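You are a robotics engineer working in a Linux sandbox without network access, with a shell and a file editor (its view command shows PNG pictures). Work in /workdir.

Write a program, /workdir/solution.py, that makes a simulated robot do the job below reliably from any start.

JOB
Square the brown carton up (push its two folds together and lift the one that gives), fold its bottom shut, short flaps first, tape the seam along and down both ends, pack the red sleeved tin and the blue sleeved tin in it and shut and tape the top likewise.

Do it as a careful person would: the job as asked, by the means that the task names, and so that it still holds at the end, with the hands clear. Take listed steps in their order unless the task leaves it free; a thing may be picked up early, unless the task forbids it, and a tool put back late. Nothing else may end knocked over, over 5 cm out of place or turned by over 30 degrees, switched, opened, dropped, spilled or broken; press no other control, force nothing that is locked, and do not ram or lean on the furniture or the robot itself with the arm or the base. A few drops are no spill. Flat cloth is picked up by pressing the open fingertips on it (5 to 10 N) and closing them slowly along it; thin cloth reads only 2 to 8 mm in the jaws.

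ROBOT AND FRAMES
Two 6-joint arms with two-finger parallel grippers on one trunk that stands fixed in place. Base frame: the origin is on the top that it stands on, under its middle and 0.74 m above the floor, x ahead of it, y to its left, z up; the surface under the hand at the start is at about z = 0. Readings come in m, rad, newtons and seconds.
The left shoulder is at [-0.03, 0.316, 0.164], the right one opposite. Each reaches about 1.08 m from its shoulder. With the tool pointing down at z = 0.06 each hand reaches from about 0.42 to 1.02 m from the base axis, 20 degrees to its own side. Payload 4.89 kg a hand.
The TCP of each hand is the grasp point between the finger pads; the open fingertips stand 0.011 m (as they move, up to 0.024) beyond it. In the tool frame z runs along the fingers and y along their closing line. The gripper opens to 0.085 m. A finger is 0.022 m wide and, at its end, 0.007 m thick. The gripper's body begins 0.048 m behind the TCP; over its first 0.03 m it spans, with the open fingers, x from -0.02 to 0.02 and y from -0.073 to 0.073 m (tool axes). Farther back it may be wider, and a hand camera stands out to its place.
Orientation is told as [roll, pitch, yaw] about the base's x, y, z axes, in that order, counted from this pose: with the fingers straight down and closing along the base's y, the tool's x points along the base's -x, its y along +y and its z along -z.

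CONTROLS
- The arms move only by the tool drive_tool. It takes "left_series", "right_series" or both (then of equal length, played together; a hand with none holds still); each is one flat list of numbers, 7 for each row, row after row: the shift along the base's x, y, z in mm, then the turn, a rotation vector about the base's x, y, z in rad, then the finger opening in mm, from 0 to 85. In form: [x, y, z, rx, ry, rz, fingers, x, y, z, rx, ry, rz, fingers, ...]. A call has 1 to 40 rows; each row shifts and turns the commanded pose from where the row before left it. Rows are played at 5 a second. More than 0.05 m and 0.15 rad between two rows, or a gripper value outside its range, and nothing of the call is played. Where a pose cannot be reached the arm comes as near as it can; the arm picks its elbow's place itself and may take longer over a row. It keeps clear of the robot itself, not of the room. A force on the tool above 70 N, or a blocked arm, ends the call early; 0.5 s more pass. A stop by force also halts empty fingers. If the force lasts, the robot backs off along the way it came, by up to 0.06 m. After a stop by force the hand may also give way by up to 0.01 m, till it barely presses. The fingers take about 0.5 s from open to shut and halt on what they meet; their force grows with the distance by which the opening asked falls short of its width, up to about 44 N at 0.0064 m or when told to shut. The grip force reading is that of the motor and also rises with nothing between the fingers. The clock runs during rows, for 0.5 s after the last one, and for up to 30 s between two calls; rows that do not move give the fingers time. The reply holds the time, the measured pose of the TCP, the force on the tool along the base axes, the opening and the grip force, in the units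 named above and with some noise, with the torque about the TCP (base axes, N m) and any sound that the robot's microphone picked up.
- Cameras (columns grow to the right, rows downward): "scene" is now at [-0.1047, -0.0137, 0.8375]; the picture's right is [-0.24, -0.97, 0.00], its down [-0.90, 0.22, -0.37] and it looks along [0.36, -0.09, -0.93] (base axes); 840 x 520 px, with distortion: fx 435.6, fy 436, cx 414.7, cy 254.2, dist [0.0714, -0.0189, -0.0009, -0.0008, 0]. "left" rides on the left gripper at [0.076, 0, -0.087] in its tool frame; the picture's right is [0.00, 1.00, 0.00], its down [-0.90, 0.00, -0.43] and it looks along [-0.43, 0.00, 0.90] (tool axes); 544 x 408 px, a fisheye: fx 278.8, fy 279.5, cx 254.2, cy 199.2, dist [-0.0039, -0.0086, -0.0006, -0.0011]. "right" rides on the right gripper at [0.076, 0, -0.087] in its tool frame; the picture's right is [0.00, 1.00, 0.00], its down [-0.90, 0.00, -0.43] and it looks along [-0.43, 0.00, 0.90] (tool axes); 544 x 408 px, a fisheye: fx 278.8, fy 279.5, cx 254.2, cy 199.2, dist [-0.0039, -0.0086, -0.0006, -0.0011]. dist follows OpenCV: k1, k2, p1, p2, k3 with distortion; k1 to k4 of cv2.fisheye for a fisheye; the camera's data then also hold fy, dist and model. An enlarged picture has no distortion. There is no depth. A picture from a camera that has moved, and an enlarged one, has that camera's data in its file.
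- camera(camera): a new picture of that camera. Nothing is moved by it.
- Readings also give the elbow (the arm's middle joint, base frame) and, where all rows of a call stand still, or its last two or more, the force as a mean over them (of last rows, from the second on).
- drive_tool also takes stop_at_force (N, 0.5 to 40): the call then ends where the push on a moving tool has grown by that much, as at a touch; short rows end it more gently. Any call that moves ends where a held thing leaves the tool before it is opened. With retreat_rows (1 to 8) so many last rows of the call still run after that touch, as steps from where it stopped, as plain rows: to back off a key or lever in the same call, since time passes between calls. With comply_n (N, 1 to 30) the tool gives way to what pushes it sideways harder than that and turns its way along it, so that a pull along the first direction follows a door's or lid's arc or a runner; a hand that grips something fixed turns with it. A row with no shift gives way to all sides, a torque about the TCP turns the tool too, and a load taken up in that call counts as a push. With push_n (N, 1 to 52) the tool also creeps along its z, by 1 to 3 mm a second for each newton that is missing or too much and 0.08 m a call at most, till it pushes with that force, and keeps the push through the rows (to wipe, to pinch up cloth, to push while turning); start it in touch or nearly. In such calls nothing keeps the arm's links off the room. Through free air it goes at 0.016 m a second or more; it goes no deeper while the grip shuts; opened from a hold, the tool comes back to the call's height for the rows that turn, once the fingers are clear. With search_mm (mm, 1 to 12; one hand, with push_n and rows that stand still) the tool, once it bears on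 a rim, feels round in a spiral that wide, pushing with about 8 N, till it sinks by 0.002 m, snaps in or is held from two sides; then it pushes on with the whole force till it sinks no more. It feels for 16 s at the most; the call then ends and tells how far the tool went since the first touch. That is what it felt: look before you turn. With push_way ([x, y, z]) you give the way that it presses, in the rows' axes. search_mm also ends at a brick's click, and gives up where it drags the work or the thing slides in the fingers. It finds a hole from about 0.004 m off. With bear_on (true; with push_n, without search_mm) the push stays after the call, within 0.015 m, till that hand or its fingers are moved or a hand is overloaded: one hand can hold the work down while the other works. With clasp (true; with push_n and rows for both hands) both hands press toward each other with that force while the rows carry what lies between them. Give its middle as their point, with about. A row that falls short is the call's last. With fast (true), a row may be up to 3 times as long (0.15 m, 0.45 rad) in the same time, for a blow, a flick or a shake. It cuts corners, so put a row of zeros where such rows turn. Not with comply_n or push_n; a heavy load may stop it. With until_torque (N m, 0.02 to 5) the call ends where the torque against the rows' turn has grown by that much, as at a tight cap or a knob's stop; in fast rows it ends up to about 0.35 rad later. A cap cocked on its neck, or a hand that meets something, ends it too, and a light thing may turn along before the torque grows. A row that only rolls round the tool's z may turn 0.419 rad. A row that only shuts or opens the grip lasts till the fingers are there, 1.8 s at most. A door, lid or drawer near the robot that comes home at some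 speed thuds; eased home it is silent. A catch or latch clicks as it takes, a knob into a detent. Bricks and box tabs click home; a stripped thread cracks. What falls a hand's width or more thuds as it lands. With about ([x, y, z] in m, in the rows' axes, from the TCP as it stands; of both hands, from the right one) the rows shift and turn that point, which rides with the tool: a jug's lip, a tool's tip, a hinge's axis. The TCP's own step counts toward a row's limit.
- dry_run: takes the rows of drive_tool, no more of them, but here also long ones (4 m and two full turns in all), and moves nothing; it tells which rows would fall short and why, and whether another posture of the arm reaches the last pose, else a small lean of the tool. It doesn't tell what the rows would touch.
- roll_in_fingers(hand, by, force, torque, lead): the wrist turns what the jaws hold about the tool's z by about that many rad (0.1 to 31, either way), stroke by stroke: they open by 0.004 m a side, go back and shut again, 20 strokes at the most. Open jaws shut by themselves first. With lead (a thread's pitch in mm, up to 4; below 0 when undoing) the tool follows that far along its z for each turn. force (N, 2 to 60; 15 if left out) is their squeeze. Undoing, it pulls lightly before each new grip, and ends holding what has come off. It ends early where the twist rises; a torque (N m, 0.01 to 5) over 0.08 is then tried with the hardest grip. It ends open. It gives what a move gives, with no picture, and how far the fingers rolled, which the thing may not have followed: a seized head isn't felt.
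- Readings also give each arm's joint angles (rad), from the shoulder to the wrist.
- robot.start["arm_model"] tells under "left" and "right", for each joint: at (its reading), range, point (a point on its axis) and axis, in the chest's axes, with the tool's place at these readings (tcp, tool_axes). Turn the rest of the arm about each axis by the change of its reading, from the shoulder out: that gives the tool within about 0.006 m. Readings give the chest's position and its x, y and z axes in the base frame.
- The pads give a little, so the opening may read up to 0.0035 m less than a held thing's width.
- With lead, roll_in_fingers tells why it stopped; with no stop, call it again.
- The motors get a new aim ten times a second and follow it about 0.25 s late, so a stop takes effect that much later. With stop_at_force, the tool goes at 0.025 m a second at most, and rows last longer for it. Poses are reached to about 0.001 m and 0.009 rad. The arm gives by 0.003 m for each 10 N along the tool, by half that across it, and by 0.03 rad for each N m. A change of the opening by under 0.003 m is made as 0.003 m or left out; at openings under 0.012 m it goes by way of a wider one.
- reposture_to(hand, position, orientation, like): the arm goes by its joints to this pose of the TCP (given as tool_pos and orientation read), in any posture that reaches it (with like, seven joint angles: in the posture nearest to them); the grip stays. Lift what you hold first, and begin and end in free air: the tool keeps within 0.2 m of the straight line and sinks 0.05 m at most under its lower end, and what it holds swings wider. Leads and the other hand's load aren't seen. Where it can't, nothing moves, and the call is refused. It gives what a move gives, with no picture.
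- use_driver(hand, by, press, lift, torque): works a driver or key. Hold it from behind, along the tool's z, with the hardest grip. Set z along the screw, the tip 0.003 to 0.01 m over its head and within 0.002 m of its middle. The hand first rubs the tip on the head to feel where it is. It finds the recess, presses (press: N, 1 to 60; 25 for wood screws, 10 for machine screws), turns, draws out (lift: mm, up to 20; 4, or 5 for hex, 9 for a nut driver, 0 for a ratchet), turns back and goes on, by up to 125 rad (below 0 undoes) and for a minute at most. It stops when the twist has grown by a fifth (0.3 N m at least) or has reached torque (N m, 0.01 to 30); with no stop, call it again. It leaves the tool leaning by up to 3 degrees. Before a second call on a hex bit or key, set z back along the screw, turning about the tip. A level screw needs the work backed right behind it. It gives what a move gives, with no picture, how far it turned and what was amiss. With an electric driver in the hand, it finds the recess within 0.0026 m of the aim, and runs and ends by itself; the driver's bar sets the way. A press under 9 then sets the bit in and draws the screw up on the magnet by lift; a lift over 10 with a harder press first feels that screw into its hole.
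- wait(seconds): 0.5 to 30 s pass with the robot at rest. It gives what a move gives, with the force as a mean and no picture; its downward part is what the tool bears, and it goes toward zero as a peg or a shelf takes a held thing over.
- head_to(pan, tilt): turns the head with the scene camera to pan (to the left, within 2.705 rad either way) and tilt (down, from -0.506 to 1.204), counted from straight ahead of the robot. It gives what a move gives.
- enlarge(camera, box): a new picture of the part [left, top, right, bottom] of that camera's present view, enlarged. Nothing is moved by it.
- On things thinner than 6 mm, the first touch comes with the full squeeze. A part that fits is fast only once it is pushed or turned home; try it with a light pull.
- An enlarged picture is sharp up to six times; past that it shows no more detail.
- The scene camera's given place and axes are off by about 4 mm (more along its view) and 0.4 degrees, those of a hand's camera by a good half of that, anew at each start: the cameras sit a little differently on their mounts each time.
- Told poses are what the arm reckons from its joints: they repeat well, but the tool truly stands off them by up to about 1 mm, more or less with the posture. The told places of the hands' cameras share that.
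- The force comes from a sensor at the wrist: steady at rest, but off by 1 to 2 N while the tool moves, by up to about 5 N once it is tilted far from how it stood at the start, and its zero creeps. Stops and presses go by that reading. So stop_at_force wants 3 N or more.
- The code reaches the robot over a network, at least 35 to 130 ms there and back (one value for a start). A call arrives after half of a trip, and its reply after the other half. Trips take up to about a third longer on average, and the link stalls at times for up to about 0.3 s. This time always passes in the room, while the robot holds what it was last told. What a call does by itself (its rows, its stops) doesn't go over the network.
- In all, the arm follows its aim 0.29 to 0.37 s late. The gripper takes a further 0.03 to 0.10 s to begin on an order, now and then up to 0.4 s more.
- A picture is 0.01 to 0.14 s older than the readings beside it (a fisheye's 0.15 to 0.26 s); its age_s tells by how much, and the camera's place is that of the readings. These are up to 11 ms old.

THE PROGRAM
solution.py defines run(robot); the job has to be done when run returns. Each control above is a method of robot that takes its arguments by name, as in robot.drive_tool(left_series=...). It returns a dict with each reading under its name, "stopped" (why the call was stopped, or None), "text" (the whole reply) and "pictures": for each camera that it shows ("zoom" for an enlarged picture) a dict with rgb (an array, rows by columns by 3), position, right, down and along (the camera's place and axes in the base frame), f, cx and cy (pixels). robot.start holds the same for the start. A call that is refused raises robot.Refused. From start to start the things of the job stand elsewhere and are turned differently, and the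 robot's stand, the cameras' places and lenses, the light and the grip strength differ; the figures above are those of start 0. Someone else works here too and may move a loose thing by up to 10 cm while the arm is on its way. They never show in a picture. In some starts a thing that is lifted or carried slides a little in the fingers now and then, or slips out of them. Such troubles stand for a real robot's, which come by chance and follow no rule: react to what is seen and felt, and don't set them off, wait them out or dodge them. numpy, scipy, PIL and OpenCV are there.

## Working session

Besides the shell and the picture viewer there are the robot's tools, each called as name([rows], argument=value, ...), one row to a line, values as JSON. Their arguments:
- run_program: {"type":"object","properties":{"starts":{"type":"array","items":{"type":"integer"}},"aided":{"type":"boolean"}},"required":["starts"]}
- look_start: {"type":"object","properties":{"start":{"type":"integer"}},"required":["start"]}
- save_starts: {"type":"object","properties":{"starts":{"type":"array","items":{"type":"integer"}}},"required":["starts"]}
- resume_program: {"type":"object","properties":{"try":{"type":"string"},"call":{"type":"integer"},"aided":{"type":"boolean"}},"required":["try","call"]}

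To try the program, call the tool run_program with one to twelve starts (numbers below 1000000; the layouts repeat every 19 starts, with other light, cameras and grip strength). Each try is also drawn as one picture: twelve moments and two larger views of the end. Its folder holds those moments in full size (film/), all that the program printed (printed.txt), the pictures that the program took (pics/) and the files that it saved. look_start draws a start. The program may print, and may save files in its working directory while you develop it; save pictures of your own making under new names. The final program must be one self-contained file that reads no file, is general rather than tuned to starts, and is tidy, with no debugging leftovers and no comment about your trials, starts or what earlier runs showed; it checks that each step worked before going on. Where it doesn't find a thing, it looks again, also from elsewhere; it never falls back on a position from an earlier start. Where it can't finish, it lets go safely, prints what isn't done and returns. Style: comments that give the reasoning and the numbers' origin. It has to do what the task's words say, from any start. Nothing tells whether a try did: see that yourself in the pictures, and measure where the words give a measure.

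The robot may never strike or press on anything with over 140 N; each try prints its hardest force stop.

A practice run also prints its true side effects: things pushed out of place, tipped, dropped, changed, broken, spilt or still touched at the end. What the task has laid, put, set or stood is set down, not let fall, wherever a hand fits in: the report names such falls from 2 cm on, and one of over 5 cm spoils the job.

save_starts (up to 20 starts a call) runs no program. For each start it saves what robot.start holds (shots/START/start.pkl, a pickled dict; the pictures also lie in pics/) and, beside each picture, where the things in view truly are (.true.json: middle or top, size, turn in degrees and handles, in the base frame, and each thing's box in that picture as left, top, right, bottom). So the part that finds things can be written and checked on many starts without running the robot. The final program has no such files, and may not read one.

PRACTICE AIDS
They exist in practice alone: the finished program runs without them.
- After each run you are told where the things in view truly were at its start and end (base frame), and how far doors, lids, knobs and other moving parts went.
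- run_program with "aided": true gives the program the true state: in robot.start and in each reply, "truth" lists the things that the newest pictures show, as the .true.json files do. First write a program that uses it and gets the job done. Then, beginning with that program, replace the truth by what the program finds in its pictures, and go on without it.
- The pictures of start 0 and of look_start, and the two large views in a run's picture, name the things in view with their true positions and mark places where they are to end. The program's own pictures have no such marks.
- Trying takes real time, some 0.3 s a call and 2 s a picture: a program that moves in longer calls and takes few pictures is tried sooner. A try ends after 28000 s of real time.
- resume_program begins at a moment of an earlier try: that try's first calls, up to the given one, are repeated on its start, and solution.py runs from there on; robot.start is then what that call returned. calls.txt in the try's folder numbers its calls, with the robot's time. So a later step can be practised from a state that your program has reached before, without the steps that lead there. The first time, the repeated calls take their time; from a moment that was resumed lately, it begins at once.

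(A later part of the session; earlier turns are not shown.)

```bash
cd /workdir
tail -2 runs/021_start1/calls.txt; dev/mk.sh <<'E'
def clasp(h,c,lam,psi,op,d):
    n=Y if h=='right' else -Y
    z=n*np.cos(rad(lam))+(-Z*np.cos(rad(psi))+X*np.sin(rad(psi)))*np.sin(rad(lam)); R=frame(z,-n)
    return at(c-n*(0.104-d),R,sup(R,op,n))
def run(robot):
    b=Bot(robot); A=np.array; c=A([0.3,-0.028,0.079])
    L=lambda c,psi,d: clasp('left',c,50,psi,60,d); R=lambda c,d: clasp('right',c,55,-20,0,d)
    b.go(left=[L(c+Z*0.1,40,-0.03),L(c,40,-0.015)],right=[R(c+Z*0.12,-0.03),R(c,-0.015)],gl=60,gr=0)
    b.go(left=L(c,40,0.002),right=R(c,0.002),step=0.003); b.rep('clasp')
    b.go(left=L(c+Z*0.02,40,0.002),right=R(c+Z*0.02,0.002),step=0.01); b.rep('up'); b.cam(); b.carton()
    P=[(c+Z*(0.079*np.cos(rad(a))+0.1255*np.sin(rad(a))-0.079+0.015),40-a) for a in range(6,91,6)]
    b.go(left=[L(p,a,0.002) for p,a in P],right=[R(p,0.002) for p,a in P]); b.rep('rolled'); b.cam(); b.carton()
    c=A([0.3,-0.028,0.1255])
    b.go(left=L(c,-50,0.002),right=R(c,0.002),step=0.004); b.rep('down')
    b.go(left=L(c,-50,-0.02),right=R(c,-0.02),step=0.005); b.zoom(c,0.2); b.carton()
    def F(h,a,r=0.055,ln=20):
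        n=Y if h=='right' else -Y; a=rad(a); Rm=frame(lean(n,rad(ln)),-n)
        nf=n*np.cos(a)-Z*np.sin(a); p=A([0.3,-0.028,0.176])-n*0.1+(Z*np.cos(a)+n*np.sin(a))*r-nf*0.004
        return at(p,Rm,sup(Rm,0,nf))
    b.go(left=[T(Y*0.03+Z*0.02)@F('left',-10),F('left',-10)],right=[T(-Y*0.03+Z*0.02)@F('right',-10),F('right',-10)],gl=0)
    for a0,a1 in((0,30),(40,60),(70,90),(100,130)):
        b.go(left=[F('left',a) for a in range(a0,a1+1,10)],right=[F('right',a) for a in range(a0,a1+1,10)],step=0.006); b.wait(); b.rep('f%d'%a1); b.cam(); b.carton()
    b.wait(3)
    b.go(left=[F('left',a) for a in range(120,59,-10)],right=[F('right',a) for a in range(120,59,-10)],step=0.008)
    b.go(left=b.by('left',Z*0.1+Y*0.05),right=b.by('right',Z*0.1-Y*0.05)); b.zoom(c+Z*0.05,0.17); b.carton()
E
python3 dev/mock.py 1 "[-0.287, -0.684, 2.503, 1.688, 1.154, -1.886]" "[0.125, -0.555, 2.345, 1.824, 1.311, -1.441]"
```

```text
27 57.1 s wait
28 57.2 s camera
mock done 13 calls; q {'left': [0.386, -0.43, 2.028, 1.734, 1.248, -1.162], 'right': [0.203, -0.54, 2.067, 1.6, 1.229, -1.355]}!! line 8 left (-0.5, 'limit2', 5) [ 0.15  0.7   3.    4.48  0.97 -1.43]
!! line 9 left (-0.5, 'limit2', 0) [ 0.26  0.6   2.94  4.37  1.05 -1.34]
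!! line 10 left (-0.5, 'limit2', 0) [ 0.26  0.38  2.94  4.15  1.05 -1.34]
!! line 12 left (-0.5, 'limit2', 0) [ 0.09  0.07  2.19  1.44  0.81 -1.49]
```

```bash
cd /workdir && cat > /tmp/a.py <<'E'
import sys; sys.path.insert(0,'/workdir/dev'); from xlib import *
def clasp(h,c,lam,psi,cam):
    n=Y if h=='right' else -Y
    dn=-Z*np.cos(psi)+X*np.sin(psi)
    z=n*np.cos(lam)+dn*np.sin(lam); R=frame(z,cam*n)
    return at(c-n*0.104,R,[cam*0.011,0,0.02])
for cx,cy in((0.3,-0.028),(0.3,-0.06),(0.3,-0.11),(0.27,-0.06),(0.33,-0.06)):
  for lam in(30,45,60):
    o='(%.2f %.2f) lam %d:'%(cx,cy,lam)
    for h in('left',):
      for cam in(-1,):
        for fl in(1,-1):
            ok=''
            for psi in range(70,-71,-10):
                c=clear(h,ik(h,clasp(h,np.array([cx,cy,0.08]),rad(lam),rad(psi),cam),fl),op=0.06)
                ok+='#' if c[0]>0 else c[1][-1] if 'limit' in c[1] else '.'
            o+=' c%+d f%+d %s'%(cam,fl,ok)
    print(o)
E
python3 /tmp/a.py
```

```text
(0.30 -0.03) lam 30: c-1 f+1 .222222.####### c-1 f-1 ....#########33
(0.30 -0.03) lam 45: c-1 f+1 .22222.######## c-1 f-1 ...#########333
(0.30 -0.03) lam 60: c-1 f+1 3322.########## c-1 f-1 ###########333#
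(0.30 -0.06) lam 30: c-1 f+1 .33222.######## c-1 f-1 ..###########33
(0.30 -0.06) lam 45: c-1 f+1 .3.2..######### c-1 f-1 ..##########333
(0.30 -0.06) lam 60: c-1 f+1 3..############ c-1 f-1 ###########33##
(0.30 -0.11) lam 30: c-1 f+1 33..########### c-1 f-1 ##############3
(0.30 -0.11) lam 45: c-1 f+1 3..############ c-1 f-1 ############333
(0.30 -0.11) lam 60: c-1 f+1 ############### c-1 f-1 ###########33##
(0.27 -0.06) lam 30: c-1 f+1 ..23222..###### c-1 f-1 ....#########33
(0.27 -0.06) lam 45: c-1 f+1 ..3222.######## c-1 f-1 ...#########333
(0.27 -0.06) lam 60: c-1 f+1 3...########### c-1 f-1 ###########333#
(0.33 -0.06) lam 30: c-1 f+1 .3....######### c-1 f-1 ############333
(0.33 -0.06) lam 45: c-1 f+1 33...########## c-1 f-1 ###########333.
(0.33 -0.06) lam 60: c-1 f+1 3.############# c-1 f-1 ##########333##
```

```bash
cd /workdir && dev/mk.sh <<'E'
def clasp(h,c,lam,psi,op,d):
    n=Y if h=='right' else -Y
    z=n*np.cos(rad(lam))+(-Z*np.cos(rad(psi))+X*np.sin(rad(psi)))*np.sin(rad(lam)); R=frame(z,-n)
    return at(c-n*(0.104-d),R,sup(R,op,n))
def run(robot):
    b=Bot(robot); A=np.array; c=A([0.3,-0.028,0.079])
    L=lambda c,psi,d: clasp('left',c,58,psi,60,d); R=lambda c,d: clasp('right',c,55,-25,0,d)
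    b.go(left=[L(c+Z*0.1,18,-0.03),L(c,18,-0.015)],right=[R(c+Z*0.12,-0.03),R(c,-0.015)],gl=60,gr=0)
    b.go(left=L(c,18,0.002),right=R(c,0.002),step=0.003); b.rep('clasp')
    b.go(left=L(c+Z*0.02,18,0.002),right=R(c+Z*0.02,0.002),step=0.01); b.rep('up'); b.cam(); b.carton()
    P=[(c+Z*(0.079*np.cos(rad(a))+0.1255*np.sin(rad(a))-0.079+0.015)-X*0.02*a/90,18-a) for a in range(6,91,6)]
    b.go(left=[L(p,a,0.002) for p,a in P],right=[R(p,0.002) for p,a in P]); b.rep('rolled'); b.cam(); b.carton()
    c=A([0.28,-0.028,0.1255])
    b.go(left=L(c,-72,0.002),right=R(c,0.002),step=0.004); b.rep('down')
    b.go(left=L(c,-72,-0.02),right=R(c,-0.02),step=0.005); b.zoom(c,0.2); b.carton()
    def F(h,a,r=0.055,ln=20):
        n=Y if h=='right' else -Y; a=rad(a); Rm=frame(lean(n,rad(ln)),-n)
        nf=n*np.cos(a)-Z*np.sin(a); p=A([0.28,-0.028,0.176])-n*0.1+(Z*np.cos(a)+n*np.sin(a))*r-nf*0.004
        return at(p,Rm,sup(Rm,0,nf))
    b.go(left=[T(Y*0.03+Z*0.02)@F('left',-10),F('left',-10)],right=[T(-Y*0.03+Z*0.02)@F('right',-10),F('right',-10)],gl=0)
    for a0,a1 in((0,30),(40,60),(70,90),(100,130)):
        b.go(left=[F('left',a) for a in range(a0,a1+1,10)],right=[F('right',a) for a in range(a0,a1+1,10)],step=0.006); b.wait(); b.rep('f%d'%a1); b.cam(); b.carton()
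    b.wait(3)
    b.go(left=[F('left',a) for a in range(120,59,-10)],right=[F('right',a) for a in range(120,59,-10)],step=0.008)
    b.go(left=b.by('left',Z*0.1+Y*0.05),right=b.by('right',Z*0.1-Y*0.05)); b.zoom(c+Z*0.05,0.17); b.carton()
E
python3 dev/mock.py 1 "[-0.287, -0.684, 2.503, 1.688, 1.154, -1.886]" "[0.125, -0.555, 2.345, 1.824, 1.311, -1.441]"
python3 - <<'E'
import re
s=open('/workdir/dev/xlib.py').read()
s=s.replace("""print(tag,' '.join('%s=%s'%(k.replace('brown carton ','').replace(' flap','').replace(' ','_'),t['now']) for k,t in s.truth.items() if 'now' in t),{k:v for k,v in s.truth.get('brown carton',{}).items() if k in('centre','yaw','tilt','size')})""",
"""print(tag,' '.join('%s=%.0f'%(''.join(w[0] for w in k.split()[2:4]),t['now']) for k,t in sorted(s.truth.items()) if 'now' in t),[v for k,v in s.truth.get('brown carton',{}).items() if k in('centre','yaw','tilt')])""")
open('/workdir/dev/xlib.py','w').write(s)
b=open('/workdir/solution.py').read(); open('/workdir/solution.py','w').write(s+b[b.index('def clasp'):])
E
```

```text
mock done 13 calls; q {'left': [0.412, -0.47, 2.051, 1.726, 1.252, -1.136], 'right': [0.219, -0.587, 2.088, 1.58, 1.23, -1.338]}!! line 8 left (-0.003, 'w2-upper', 8) [ 0.24 -0.17  2.8   3.07  1.1  -1.31]
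!! line 9 left (-0.001, 'w2-upper', 0) [ 0.32 -0.1   2.76  3.14  1.14 -1.24]
```

```bash
cd /workdir && sed -i 's/,18,/,14,/g; s/18-a/14-a/; s/-72,/-76,/g' solution.py && python3 dev/mock.py 1 "[-0.287, -0.684, 2.503, 1.688, 1.154, -1.886]" "[0.125, -0.555, 2.345, 1.824, 1.311, -1.441]"
```

```text
mock done 13 calls; q {'left': [0.412, -0.47, 2.051, 1.726, 1.252, -1.136], 'right': [0.219, -0.587, 2.088, 1.58, 1.23, -1.338]}
```

resume_program(try="021_start1", call=28, aided=true)

```text
start 1: the program ran to its end; ended at 97 s after 27 calls; force stops 0; side effects: none; picture: runs/022_start1/film.png
truly, at the start (base frame, m): brown carton middle [0.305, 0.1, 0.002], turned -83.0 degrees; red sleeved tin middle [0.218, 0.287, 0.021], turned -137.0 degrees; brown carton inside top [0.261, 0.095, 0.079], turned -83.0 degrees; blue sleeved tin middle [0.439, 0.297, 0.021], turned -126.0 degrees; leaflet middle [0.578, -0.007, 0.133], turned -95.0 degrees; flat strap middle [0.418, 0.75, 0.015], turned -90.0 degrees; flat strap middle [0.466, 0.75, 0.015], turned -90.0 degrees; brown carton left top flap middle [0.386, 0.135, 0.008], turned to 0.0 degrees (shut 90.0, open 0.0); brown carton front top flap middle [0.393, 0.111, 0.002], turned to 0.0 degrees (shut 90.0, open 0.0); brown carton back top flap middle [0.411, -0.038, 0.011], turned to 0.0 degrees (shut 90.0, open 0.0); leaflet middle [0.597, 0.75, 0.133], turned -90.0 degrees; brown carton left wall middle [0.302, 0.125, 0.008], turned to 2.0 degrees (shut 90.0, open 0.0); brown carton back wall middle [0.323, -0.049, 0.011], turned to 178.0 degrees (shut 90.0, open 0.0); tack pin middle [0.324, 0.495, 0.025], turned -90.0 degrees; tack pin middle [0.281, 0.495, 0.025], turned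 -90.0 degrees; tack pin middle [0.238, 0.495, 0.025], turned -90.0 degrees
truly, at the end (base frame, m): brown carton middle [0.203, -0.026, 0.127], turned -90.0 degrees; red sleeved tin middle [0.218, 0.287, 0.021], turned -137.0 degrees; brown carton inside top [0.28, -0.026, 0.171], turned -90.0 degrees; blue sleeved tin middle [0.439, 0.297, 0.021], turned -126.0 degrees; brown carton left bottom flap middle [0.279, 0.037, 0.185], turned to 71.5 degrees (shut 90.0, open 0.0); brown carton right bottom flap middle [0.281, -0.094, 0.186], turned to 71.2 degrees (shut 90.0, open 0.0); brown carton back bottom flap middle [0.356, -0.03, 0.215], turned to 0.0 degrees (shut 90.0, open 0.0); brown carton front bottom flap middle [0.203, -0.026, 0.215], turned to 0.1 degrees (shut 90.0, open 0.0); brown carton left wall middle [0.28, 0.074, 0.127], turned to 88.2 degrees (shut 90.0, open 0.0); brown carton right wall middle [0.28, -0.13, 0.127], turned to 88.2 degrees (shut 90.0, open 0.0); brown carton back wall middle [0.356, -0.03, 0.127], turned to 91.8 degrees (shut 90.0, open 0.0); brown carton left top flap middle [0.28, 0.074, 0.042], turned to -0.0 degrees (shut 90.0, open 0.0); brown carton right top flap middle [0.28, -0.13, 0.042], turned to -0.0 degrees (shut 90.0, open 0.0); red tape gun middle [0.229, -0.25, 0.029], turned -18.0 degrees; brown carton back top flap middle [0.356, -0.03, 0.038], turned to 0.2 degrees (shut 90.0, open 0.0); brown carton front top flap middle [0.203, -0.026, 0.038], turned to 0.5 degrees (shut 90.0, open 0.0)
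truly, parts that move: brown carton left top flap turns from 90 (shut) to 0 (open) degrees: 0 at the start, 0 to 0 on the way, -0 at the end; brown carton front top flap turns from 90 (shut) to 0 (open) degrees: 0 at the start, 0 to 0.7 on the way, 0.5 at the end; brown carton back top flap turns from 90 (shut) to 0 (open) degrees: 0 at the start, 0 to 0.3 on the way, 0.2 at the end; brown carton left wall turns from 90 (shut) to 0 (open) degrees: 2 at the start, 2 to 135 on the way, 88.2 at the end; brown carton back wall turns from 90 (shut) to 0 (open) degrees: 178 at the start, 45 to 178 on the way, 91.8 at the end; brown carton right wall turns from 90 (shut) to 0 (open) degrees: 62.5 at the start, 62.5 to 135 on the way, 88.2 at the end; brown carton left bottom flap turns from 90 (shut) to 0 (open) degrees: 0 at the start, 0 to 122.6 on the way, 71.5 at the end; brown carton right top flap turns from 90 (shut) to 0 (open) degrees: -0 at the start, -0 to -0 on the way, -0 at the end
clasp t=62 |l p[298,95,90] F[-0.6,6.0,-1.0] M[-0.29,-0.05,-0.13] w60.5 |r p[307,-154,91] F[1.3,-5.2,-0.4] M[0.03,0.12,0.02] w0.0
up t=63 |l p[297,95,110] F[-0.8,5.0,-2.4] M[-0.17,-0.1,-0.1] w60.5 |r p[307,-154,111] F[1.5,-4.9,-1.9] M[0.1,0.16,0.05] w0.0
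 bb=0 bt=0 bw=90 fb=0 ft=0 lb=-0 lt=-0 lw=90 rb=-0 rt=-0 rw=90 [[0.3, -0.028, 0.022], -90.0, 0]
rolled t=67 |l p[291,95,144] F[-0.6,3.9,0.5] M[-0.14,-0.1,-0.07] w60.5 |r p[287,-154,153] F[1.6,-4.2,-1.9] M[-0.02,0.19,0.12] w0.0
 bb=0 bt=0 bw=92 fb=0 ft=0 lb=-0 lt=-0 lw=88 rb=-0 rt=-0 rw=88 [[0.204, -0.026, 0.14], -89.0, 89]
down t=68 |l p[290,95,129] F[-0.8,4.6,0.7] M[-0.15,-0.08,0.0] w60.5 |r p[287,-154,138] F[1.4,-4.5,0.8] M[-0.1,0.05,0.05] w0.0
 bb=0 bt=0 bw=92 fb=0 ft=1 lb=-0 lt=-0 lw=88 rb=-0 rt=-0 rw=88 [[0.203, -0.026, 0.127], -89.0, 90]
f30 t=77 |l p[281,68,245] F[-0.4,6.0,-0.9] M[-0.09,-0.03,0.01] w0.0 |r p[281,-124,245] F[0.3,-4.7,-0.7] M[-0.09,0.0,0.03] w0.0
 bb=0 bt=0 bw=92 fb=0 ft=1 lb=26 lt=-0 lw=88 rb=27 rt=-0 rw=88 [[0.203, -0.026, 0.127], -90.0, 90]
f60 t=80 |l p[281,46,227] F[-0.4,2.4,1.8] M[-0.22,-0.04,-0.01] w0.0 |r p[281,-102,228] F[0.9,-3.5,1.6] M[0.07,0.01,0.0] w0.0
 bb=0 bt=0 bw=92 fb=0 ft=0 lb=54 lt=-0 lw=88 rb=54 rt=-0 rw=88 [[0.203, -0.026, 0.126], -90.0, 90]
f90 t=84 |l p[281,16,208] F[-1.6,3.8,2.3] M[-0.2,-0.1,0.02] w0.0 |r p[282,-72,208] F[0.9,-2.6,2.5] M[-0.02,0.11,0.04] w0.0
 bb=0 bt=0 bw=92 fb=0 ft=0 lb=82 lt=-0 lw=88 rb=82 rt=-0 rw=88 [[0.203, -0.026, 0.126], -90.0, 90]
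f130 t=88 |l p[281,25,171] F[-0.3,-2.4,1.3] M[-0.16,-0.14,0.04] w0.0 |r p[281,-81,171] F[0.6,2.9,1.8] M[0.05,0.08,0.03] w0.0
 bb=0 bt=0 bw=92 fb=0 ft=0 lb=122 lt=-0 lw=88 rb=122 rt=-0 rw=88 [[0.203, -0.026, 0.126], -90.0, 90]
 bb=0 bt=0 bw=92 fb=0 ft=0 lb=72 lt=-0 lw=88 rb=71 rt=-0 rw=88 [[0.203, -0.026, 0.127], -90.0, 90]
```

```bash
cd /workdir && python3 dev/mont.py last 2 700 zoom -2:
```

```text
/workdir/runs/022_start1 2
```

View /workdir/v/a.png

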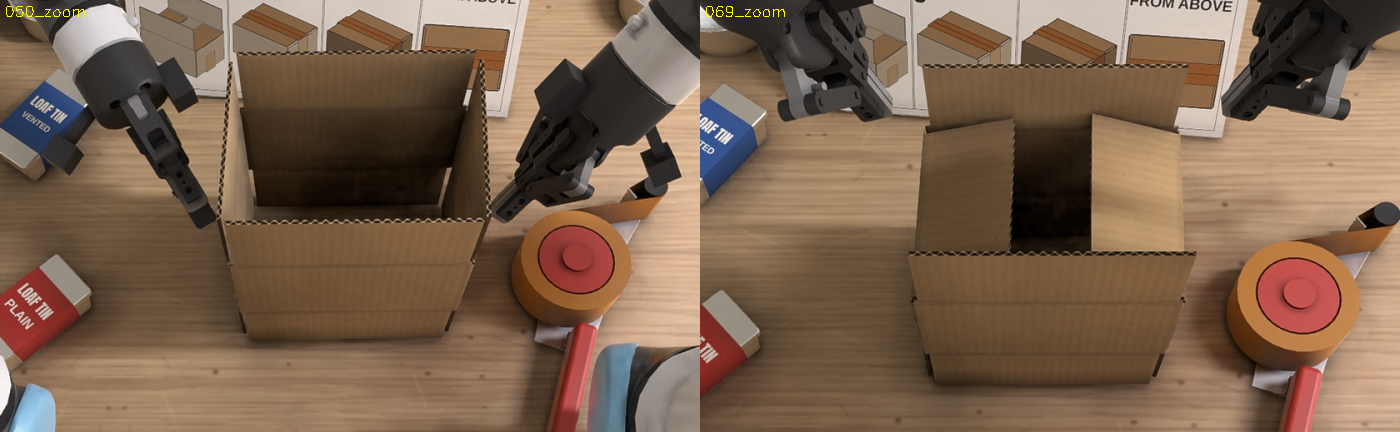

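```bash
cd /workdir
cat >> dev/xlib.py <<'E'
def balls(A,B,r,n=5):
    s=np.linspace(0,1,n)[None,:,None]; return (A[:,None]*(1-s)+B[:,None]*s).reshape(-1,3),np.repeat(r,n),np.repeat(np.arange(len(r)),n)
def sdf(P,M,half):
    d=np.abs((P-M[:3,3])@M[:3,:3])-half; return np.linalg.norm(np.maximum(d,0),axis=-1)+np.minimum(d.max(-1),0)
def leafbox(foot,yc,w=0.21):
    R=rot(Y,rad(27)); return T(np.array([foot,yc,0])+R@[0.02,0,0.1485],R),np.array([0.02,w,0.1485])
def room(h,q,boxes,op=0.085):
    P,r,k=balls(*caps(h,q,op),n=6); best=(9,'')
    for name,(M,half) in boxes.items():
        d=sdf(P,M,half)-r; i=d.argmin(); best=min(best,(round(float(d[i]),3),NAMES[k[i]]+'-'+name))
    return best
def grasp(beta,cam=1,x=-0.045):
    b=rad(beta); return T([x,-0.018,0.032],frame([np.sin(b),0,-np.cos(b)],cam*np.array([np.cos(b),0,np.sin(b)])))
E
cat > /tmp/a.py <<'E'
import sys; sys.path.insert(0,'/workdir/dev'); from xlib import *
boxes={'leaf':leafbox(0.43,-0.2,0.42),'wall':(T([0.8,0,0.5]),np.array([0.1,2,1]))}
def poses(c,s,H):
    out=[]
    for top in(0.1815,0.114):
        out.append([gunpose(c+s*a+Z*(top+z),s,rad(phi))@H for a,z,phi in((-0.125,-0.055,3),(-0.115,0.012,8),(0,0.012,25),(0.115,0.012,45),(0.117,-0.055,50),(0.135,-0.055,30))])
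    return out
for cx,cy in((0.29,-0.06),(0.29,-0.11)):
  print(cx,cy)
  for beta in(-20,0,20,35,50,65):
    for fl in(1,-1):
      o='beta %3d f%+d '%(beta,fl)
      for g in range(-180,180,15):
        s=np.array([np.cos(rad(g)),np.sin(rad(g)),0]); best=-9
        for cam in(1,-1):
            w=9
            for seq in poses(np.array([cx,cy,0]),s,grasp(beta,cam)):
                pq=None
                for M in seq:
                    q=ik('right',M,fl); c=clear('right',q,op=0.022)[0]
                    if c>0: c=min(c,room('right',q,boxes,0.022)[0])
                    if c>0 and pq is not None and np.abs(q-pq).max()>1.2: c=-0.3
                    pq=q; w=min(w,c)
                    if w<0: break
                if w<0: break
            best=max(best,w)
        o+='  .' if best<0 else '%3d'%(best*1000)
      print(o)
print('             '+''.join('%3d'%(g//15) for g in range(-180,180,15)))
E
python3 /tmp/a.py
```

```text
0.29 -0.06
beta -20 f+1   .  .  .  .  .  .  .  .  .  .  .  .  .  .  .  .  .  .  .  .  .  .  .  .
beta -20 f-1   .  .  .  .  .  .  .  .  .  .  .  .  .  .  .  .  .  3  .  .  .  .  .  .
beta   0 f+1   .  .  .  .  .  .  .  .  .  .  .  .  .  .  .  .  .  .  .  .  .  .  .  .
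beta   0 f-1   .  .  .  .  .  .  .  .  .  .  .  .  .  .  .  .  .  .  .  .  .  .  .  .
beta  20 f+1   .  .  .  .  . 17  .  .  .  .  .  .  .  .  .  .  .  1  .  .  .  .  .  .
beta  20 f-1   .  .  .  .  .  .  .  .  .  .  .  .  .  .  .  .  .  .  .  .  .  .  .  .
beta  35 f+1   .  .  .  .  .  5 27  .  .  .  .  .  .  .  .  . 11 13  8  .  .  .  .  .
beta  35 f-1   .  .  .  .  .  .  .  .  .  .  .  .  .  .  .  .  .  .  .  .  .  .  .  .
beta  50 f+1  14  .  .  .  .  . 49 12  .  .  .  .  .  .  .  . 14 26 21 16  .  .  .  .
beta  50 f-1   .  .  .  .  .  .  1  .  .  .  .  .  .  .  .  .  .  .  .  .  .  .  .  .
beta  65 f+1   .  .  .  .  .  . 49 50 10  .  .  .  .  .  .  .  . 30 33 28 21  .  .  .
beta  65 f-1   .  .  .  .  .  . 13  .  .  .  .  .  .  .  .  .  .  .  .  .  .  .  .  .
0.29 -0.11
beta -20 f+1   .  .  .  .  .  .  .  .  .  .  .  .  .  .  .  .  .  .  .  .  .  .  .  .
beta -20 f-1   .  .  .  .  .  .  .  .  .  .  .  .  .  .  .  .  .  .  .  .  .  .  .  .
beta   0 f+1   .  .  .  .  .  .  .  .  .  .  .  .  .  .  .  .  .  .  .  .  .  .  .  .
beta   0 f-1   .  .  .  .  .  .  .  .  .  .  .  .  .  .  .  .  .  .  .  .  .  .  .  .
beta  20 f+1   .  .  .  .  . 17  .  .  .  .  .  .  .  .  .  .  .  1  .  .  .  .  .  .
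beta  20 f-1   .  .  .  .  .  .  .  .  .  .  .  .  .  .  .  .  .  .  .  .  .  .  .  .
beta  35 f+1   .  .  .  .  .  4 27  .  .  .  .  .  .  .  . 11 14 12  .  .  .  .  .  .
beta  35 f-1   .  .  .  .  .  .  .  .  .  .  .  .  .  .  .  .  .  .  .  .  .  .  .  .
beta  50 f+1   .  .  .  .  .  . 49 12  .  .  .  .  .  .  . 20 31 25 20 16  .  .  .  .
beta  50 f-1   .  .  .  .  .  .  4  .  .  .  .  .  .  .  .  .  .  .  .  .  .  .  .  .
beta  65 f+1  12  .  .  .  .  . 49 51 10  .  .  .  .  .  . 11 40 37 32 28  5  .  .  .
beta  65 f-1   .  .  .  .  .  . 14  .  .  .  .  .  .  .  .  .  .  .  .  .  .  .  .  .
             -12-11-10 -9 -8 -7 -6 -5 -4 -3 -2 -1  0  1  2  3  4  5  6  7  8  9 10 11
```

```bash
cd /workdir && tail -1 runs/022_start1/calls.txt; cat > /tmp/a.py <<'E'
import sys; sys.path.insert(0,'/workdir/dev'); from xlib import *
boxes={'leaf':leafbox(0.48,-0.0),'wall':(T([0.8,0,0.5]),np.array([0.1,2,1])),'box':(T([0.28,-0.028,0.12]),np.array([0.08,0.105,0.13]))}
c=np.array([0.28,-0.028,0]);s=-Y
for cam in(1,-1):
  for a,z,phi in((-0.125,-0.055,3),(0,0.012,25),(0.117,-0.055,50)):
    q=ik('right',gunpose(c+s*a+Z*(0.1815+z),s,rad(phi))@grasp(42,cam)); print(cam,q,clear('right',q))
G0=T([0.229,-0.25,0],rot(Z,rad(-18)))
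def ok(M):
    q=ik('right',M); c=clear('right',q,op=0.04)
    if c[0]>0: c=min(c,room('right',q,boxes,0.04))
    return c,q
for be in(-15,-25,-35,-45):
  for x in(-0.06,-0.09):
    for cam in(1,-1): print(be,x,cam,*ok(G0@grasp(be,cam,x)))
for yaw in(-90,-60,60,90,120):
  for p in((0.3,-0.3),(0.35,-0.33),(0.4,-0.35),(0.4,-0.4)):
    G=T([*p,0],rot(Z,rad(yaw))); print(yaw,p,*ok(G@grasp(42,1)),*ok(G@grasp(-35,1,-0.07)),ok(G@grasp(-35,-1,-0.07))[0])
E
python3 /tmp/a.py
```

```text
55 96.5 s enlarge
1 [ 0.7191  0.4447  1.1503  0.9188  1.0288 -2.6406] (0.048, 'w3-fore')
1 [0.3186 0.0149 1.5439 0.7646 1.0457 3.0389] (0.048, 'w3-fore')
1 [-0.2662 -0.085   1.9764  0.7882  1.2671  2.2782] (0.051, 'w3-fore')
-1 [0.7191 0.4447 1.1503 0.9188 1.0288 0.501 ] (0.048, 'w3-fore')
-1 [ 0.3186  0.0149  1.5439  0.7646  1.0457 -0.1027] (0.048, 'w3-fore')
-1 [-0.2662 -0.085   1.9764  0.7882  1.2671 -0.8634] (0.051, 'w3-fore')
-15 -0.06 1 (-0.001, 'w1-base') [ 0.1041 -0.5845  2.7789  1.9543  1.4655 -2.736 ]
-15 -0.06 -1 (-0.023, 'camera-shoulder') [ 0.1041 -0.5845  2.7789  1.9543  1.4655  0.4055]
-15 -0.09 1 (-0.012, 'w1-base') [ 0.1808 -0.6774  2.8029  1.8939  1.4475 -2.661 ]
-15 -0.09 -1 (-0.032, 'camera-shoulder') [ 0.1808 -0.6774  2.8029  1.8939  1.4475  0.4806]
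-25 -0.06 1 (0.012, 'block-shoulder') [ 0.0283 -0.4358  2.7241  1.8744  1.4284 -2.8291]
-25 -0.06 -1 (-0.019, 'camera-shoulder') [ 0.0283 -0.4358  2.7241  1.8744  1.4284  0.3125]
-25 -0.09 1 (-0.006, 'block-shoulder') [ 0.0833 -0.5308  2.7595  1.8227  1.4065 -2.778 ]
-25 -0.09 -1 (-0.033, 'camera-shoulder') [ 0.0833 -0.5308  2.7595  1.8227  1.4065  0.3636]
-35 -0.06 1 (0.022, 'block-shoulder') [-0.0231 -0.2722  2.666   1.803   1.4054 -2.901 ]
-35 -0.06 -1 (-0.008, 'camera-shoulder') [-0.0231 -0.2722  2.666   1.803   1.4054  0.2406]
-35 -0.09 1 (0.002, 'block-shoulder') [ 0.018  -0.3576  2.712   1.7696  1.3827 -2.8662]
-35 -0.09 -1 (-0.027, 'camera-shoulder') [ 0.018  -0.3576  2.712   1.7696  1.3827  0.2754]
-45 -0.06 1 (0.024, 'camera-table') [-0.0582 -0.1056  2.6053  1.7309  1.3908 -2.9586]
-45 -0.06 -1 (0.007, 'camera-shoulder') [-0.0582 -0.1056  2.6053  1.7309  1.3908  0.183 ]
-45 -0.09 1 (0.012, 'block-shoulder') [-0.0259 -0.1771  2.6602  1.7187  1.3684 -2.9349]
-45 -0.09 -1 (-0.015, 'camera-shoulder') [-0.0259 -0.1771  2.6602  1.7187  1.3684  0.2067]
-90 (0.3, -0.3) (-0.083, 'w2-box') [ 0.6283  0.1531  2.397   2.0634  2.1428 -0.7967] (-0.022, 'w1-base') [-0.4021 -0.4023  2.8383  2.1685  1.0148 -2.0497] (-0.022, 'w1-base')
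-90 (0.35, -0.33) (-0.063, 'w3-box') [ 0.4899  0.1837  2.3925  2.1754  2.2024 -0.9483] (0.022, 'w2-upper') [-0.4357 -0.1914  2.7291  2.2504  1.0239 -2.0875] (0.022, 'w2-upper')
-90 (0.4, -0.35) (-0.022, 'w2-box') [ 0.3893  0.2399  2.3442  2.2548  2.2383 -1.0664] (0.046, 'camera-table') [-0.4255 -0.0321  2.6072  2.2938  1.0211 -2.0761] (0.047, 'w3-fore')
-90 (0.4, -0.4) (0.009, 'camera-fore') [ 0.2668  0.2064  2.4407  2.414   2.2724 -1.2183] (0.046, 'camera-table') [-0.5745 -0.0449  2.5831  2.1746  1.0684 -2.2395] (0.048, 'w3-fore')
-60 (0.3, -0.3) (-0.028, 'w2-box') [ 0.7356  0.061   2.6594  2.5332  2.2838 -1.2888] (0.028, 'links-shoulder') [-0.3366 -0.2849  2.7067  1.9339  1.1873 -2.5275] (0.028, 'links-shoulder')
-60 (0.35, -0.33) (-0.025, 'w3-box') [ 0.5446  0.1324  2.6848  2.7983  2.3036 -1.5425] (0.046, 'camera-table') [-0.3785 -0.1221  2.5945  1.97    1.2072 -2.5671] (0.049, 'links-table')
-60 (0.4, -0.35) (-0.005, 'w3-box') [ 0.404   0.2202  2.6493  2.9765  2.2974 -1.7311] (0.046, 'camera-table') [-0.3788  0.0142  2.4711  1.9828  1.2074 -2.5674] (0.049, 'links-table')
-60 (0.4, -0.4) (0.016, 'w2-upper') [ 0.2332  0.2565  2.7462  3.255   2.2667 -1.9532] (0.046, 'camera-table') [-0.5137  0.0167  2.4542  1.9283  1.2748 -2.691 ] (0.049, 'links-table')
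60 (0.3, -0.3) (-0.5, 'limit2') [-1.3551 -0.977   2.8982  1.3341  1.1031  0.5955] (0.044, 'w3-fore') [ 0.1221 -0.0241  2.5491  2.1262  2.0467  2.3144] (0.021, 'camera-fore')
60 (0.35, -0.33) (-0.021, 'w1-base') [-1.0912 -0.3817  2.836   2.0035  0.9713  0.8617] (0.041, 'block-fore') [0.0193 0.0653 2.4777 2.1959 2.0842 2.2057] (0.018, 'camera-fore')
60 (0.4, -0.35) (0.023, 'w2-upper') [-0.9405 -0.1033  2.7273  2.2743  0.9124  1.0334] (0.04, 'block-fore') [-0.0346  0.1589  2.3765  2.2177  2.1017  2.1469] (0.017, 'camera-fore')
60 (0.4, -0.4) (0.045, 'links-table') [-1.0463 -0.0517  2.6501  2.176   0.9523  0.9113] (0.038, 'block-fore') [-0.1658  0.152   2.4197  2.3313  2.138   1.9989] (0.018, 'camera-fore')
90 (0.3, -0.3) (0.03, 'links-shoulder') [-0.8396 -0.1923  2.6906  1.9078  1.1076  0.588 ] (0.038, 'w3-fore') [0.1993 0.012  2.6349 2.5092 2.1679 1.8125] (0.023, 'camera-fore')
90 (0.35, -0.33) (0.045, 'links-table') [-0.7817 -0.0112  2.553   1.9765  1.076   0.6426] (0.038, 'w3-fore') [0.079  0.1059 2.5735 2.6242 2.1795 1.6672] (0.031, 'camera-fore')
90 (0.4, -0.35) (0.045, 'links-table') [-0.7225  0.1202  2.4187  2.0019  1.0449  0.7005] (0.038, 'w3-fore') [0.0134 0.1959 2.4769 2.6634 2.1816 1.5871] (0.036, 'camera-fore')
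90 (0.4, -0.4) (0.045, 'links-table') [-0.8194  0.1577  2.3547  1.9304  1.0964  0.6068] (0.038, 'w3-fore') [-0.1286  0.2045  2.523   2.817   2.1759  1.4142] (0.038, 'w3-fore')
120 (0.3, -0.3) (0.045, 'links-table') [-0.5175  0.0582  2.4463  1.8439  1.2259  0.4104] (0.018, 'w2-upper') [0.2269 0.1157 2.739  3.0567 2.1514 1.2136] (0.018, 'w2-upper')
120 (0.35, -0.33) (0.045, 'links-table') [-0.5209  0.1768  2.3025  1.8177  1.228   0.4076] (0.04, 'w3-fore') [0.0885 0.203  2.6739 3.1639 2.1178 1.0547] (0.04, 'w3-fore')
120 (0.4, -0.35) (0.045, 'links-table') [-0.5041  0.2816  2.1583  1.7831  1.2177  0.4217] (0.041, 'w3-fore') [0.0142 0.274  2.5739 3.1769 2.0953 0.9724] (0.041, 'w3-fore')
120 (0.4, -0.4) (0.045, 'links-table') [-0.5973  0.3052  2.1158  1.7396  1.2756  0.3445] (0.044, 'w3-fore') [-0.1448  0.2887  2.6152  3.3133  2.0377  0.8038] (0.044, 'w3-fore')
```

```bash
cd /workdir
cat >> dev/xlib.py <<'E'
def gunboxes(G):
    return {'roll':(G@T([0.033,0.0095,0.029]),np.array([0.05,0.05,0.029])),'nose':(G@T([0.11,-0.035,0.029]),np.array([0.045,0.028,0.029])),'handle':(G@T([-0.085,-0.018,0.027]),np.array([0.068,0.012,0.02]))}
def hold(p,yaw,ln,cam,op):
    d=np.array([np.cos(rad(yaw)),np.sin(rad(yaw)),0]); R=frame(lean(-d,rad(ln)),cam*d); return at(p,R,sup(R,op,-Z))
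E
cat > /tmp/a.py <<'E'
import sys; sys.path.insert(0,'/workdir/dev'); from xlib import *
boxes={'leaf':leafbox(0.45,-0.2,0.42),'wall':(T([0.8,0,0.5]),np.array([0.1,2,1]))}
def chk(c,g,beta,cam,seq,Ml,op,top):
    s=np.array([np.cos(rad(g)),np.sin(rad(g)),0]); w=(9,'')
    ql=ik('left',Ml) if Ml is not None else None
    if Ml is not None:
        w=clear('left',ql,op=op)
        if w[0]<0: return w
        w=min(w,room('left',ql,boxes,op))
    for a,z,phi in seq:
        G=gunpose(c+s*a+Z*(top+z),s,rad(phi)); q=ik('right',G@grasp(beta,cam,-0.055)); w=min(w,clear('right',q,ql,0.022))
        if w[0]<0: return w
        w=min(w,room('right',q,boxes,0.022))
        if ql is not None: w=min(w,room('left',ql,gunboxes(G),op))
    return w
S1=((-0.125,-0.055,3),(-0.115,0.012,8),(-0.08,0.012,10)); S2=((-0.08,0.012,10),(0,0.012,25),(0.115,0.012,45),(0.117,-0.055,50),(0.135,-0.055,30))
c=np.array([0.29,-0.06,0])
for g in range(-195,-74,15):
    print(g,[ (be,cam,min(chk(c,g,be,cam,S1+S2,None,0,t) for t in(0.1815,0.114))) for be in(25,40) for cam in(1,-1)])
g=-90; s=-Y
for a in(0,0.03,0.06):
  for yaw in(90,120,135,150,180,-135,-90):
    print(a,yaw,[max(min(chk(c,g,38,-1,S1,hold(c+s*a+Z*t,yaw,ln,cam,80),0.08,t) for t in(0.1815,0.114)) for cam in(1,-1)) for ln in(0,15,30,45)])
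E
python3 /tmp/a.py
```

```text
-195 [(25, 1, (-0.018, 'links-post')), (25, -1, (-0.011, 'camera-post')), (40, 1, (-0.015, 'links-post')), (40, -1, (-0.03, 'camera-post'))]
-180 [(25, 1, (-0.5, 'limit2')), (25, -1, (-0.5, 'limit2')), (40, 1, (-0.006, 'w2-shoulder')), (40, -1, (-0.006, 'w2-shoulder'))]
-165 [(25, 1, (-1, 'reach')), (25, -1, (-1, 'reach')), (40, 1, (-1, 'reach')), (40, -1, (-1, 'reach'))]
-150 [(25, 1, (-1, 'reach')), (25, -1, (-1, 'reach')), (40, 1, (-1, 'reach')), (40, -1, (-1, 'reach'))]
-135 [(25, 1, (-0.5, 'limit5')), (25, -1, (-0.073, 'links-upper')), (40, 1, (-1, 'reach')), (40, -1, (-1, 'reach'))]
-120 [(25, 1, (-0.031, 'fingers-upper')), (25, -1, (-0.031, 'fingers-upper')), (40, 1, (-0.044, 'fingers-upper')), (40, -1, (-0.044, 'fingers-upper'))]
-105 [(25, 1, (0.018, 'fingers-shoulder')), (25, -1, (0.018, 'fingers-shoulder')), (40, 1, (-0.5, 'limit5')), (40, -1, (-0.004, 'fingers-shoulder'))]
-90 [(25, 1, (0.016, 'w3-leaf')), (25, -1, (0.016, 'w3-leaf')), (40, 1, (0.048, 'w3-fore')), (40, -1, (0.048, 'w3-fore'))]
-75 [(25, 1, (-0.5, 'limit5')), (25, -1, (-0.036, 'w2-leaf')), (40, 1, (-0.002, 'w2-leaf')), (40, -1, (-0.002, 'w2-leaf'))]
0 90 [(-0.046, 'camera-Ow1'), (-0.007, 'links-Ow1'), (-0.026, 'links-Ow3'), (-0.051, 'fingers-Ow3')]
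0 120 [(-0.046, 'camera-Ow1'), (-0.011, 'links-Ow1'), (-0.001, 'fingers-Ow3'), (-0.011, 'w3-roll')]
0 135 [(-0.046, 'camera-Ow1'), (-0.011, 'links-Ow1'), (-0.012, 'w1-roll'), (-0.026, 'links-nose')]
0 150 [(-0.046, 'camera-Ow1'), (-0.009, 'links-Ow1'), (-0.026, 'w1-roll'), (-0.004, 'w1-roll')]
0 180 [(-0.046, 'camera-Ow1'), (-0.016, 'camera-Ow1'), (-0.026, 'w1-handle'), (-0.012, 'links-nose')]
0 -135 [(-0.046, 'camera-Ow1'), (-0.044, 'camera-Ow1'), (-0.026, 'links-Ow1'), (-0.005, 'fingers-Ow1')]
0 -90 [(-0.046, 'camera-Ow1'), (-0.043, 'camera-Ofore'), (-0.013, 'camera-Ofore'), (-0.018, 'camera-Ofore')]
0.03 90 [(-0.064, 'camera-Ow1'), (-0.015, 'links-Ow1'), (-0.015, 'links-Ow1'), (-0.03, 'fingers-Ow3')]
0.03 120 [(-0.064, 'camera-Ow1'), (-0.018, 'links-Ow1'), (-0.009, 'links-Ow1'), (-0.008, 'w1-roll')]
0.03 135 [(-0.064, 'camera-Ow1'), (-0.015, 'links-Ow1'), (-0.008, 'links-Ow1'), (-0.021, 'w1-roll')]
0.03 150 [(-0.064, 'camera-Ow1'), (-0.014, 'camera-Ow1'), (-0.005, 'fingers-Ow1'), (-0.007, 'w1-roll')]
0.03 180 [(-0.064, 'camera-Ow1'), (-0.026, 'camera-Ow1'), (-0.027, 'w1-handle'), (0.001, 'w1-roll')]
0.03 -135 [(-0.064, 'camera-Ow1'), (-0.019, 'camera-Ofore'), (-0.022, 'links-Ow1'), (0.002, 'links-Ow1')]
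0.03 -90 [(-0.064, 'camera-Ow1'), (-0.028, 'camera-Ofore'), (-0.027, 'camera-Ofore'), (-0.01, 'camera-Ofore')]
0.06 90 [(-0.047, 'camera-Ofore'), (-0.032, 'camera-Ow1'), (-0.041, 'links-Ow1'), (-0.027, 'links-Ow2')]
0.06 120 [(-0.047, 'camera-Ofore'), (-0.025, 'camera-Ow1'), (-0.03, 'links-Ow1'), (-0.026, 'w1-roll')]
0.06 135 [(-0.047, 'camera-Ofore'), (-0.023, 'camera-Ow1'), (-0.016, 'links-Ow1'), (-0.027, 'w1-roll')]
0.06 150 [(-0.047, 'camera-Ofore'), (-0.021, 'camera-Ow1'), (-0.011, 'fingers-Ow1'), (-0.009, 'w1-handle')]
0.06 180 [(-0.047, 'camera-Ofore'), (-0.012, 'camera-Ow1'), (-0.024, 'fingers-Ow1'), (-0.001, 'w1-roll')]
0.06 -135 [(-0.047, 'camera-Ofore'), (-0.006, 'camera-Ofore'), (-0.001, 'links-Ow1'), (0.002, 'upper-Ow2')]
0.06 -90 [(-0.047, 'camera-Ofore'), (-0.014, 'camera-Ofore'), (-0.02, 'camera-Ofore'), (-0.029, 'fore-handle')]
```

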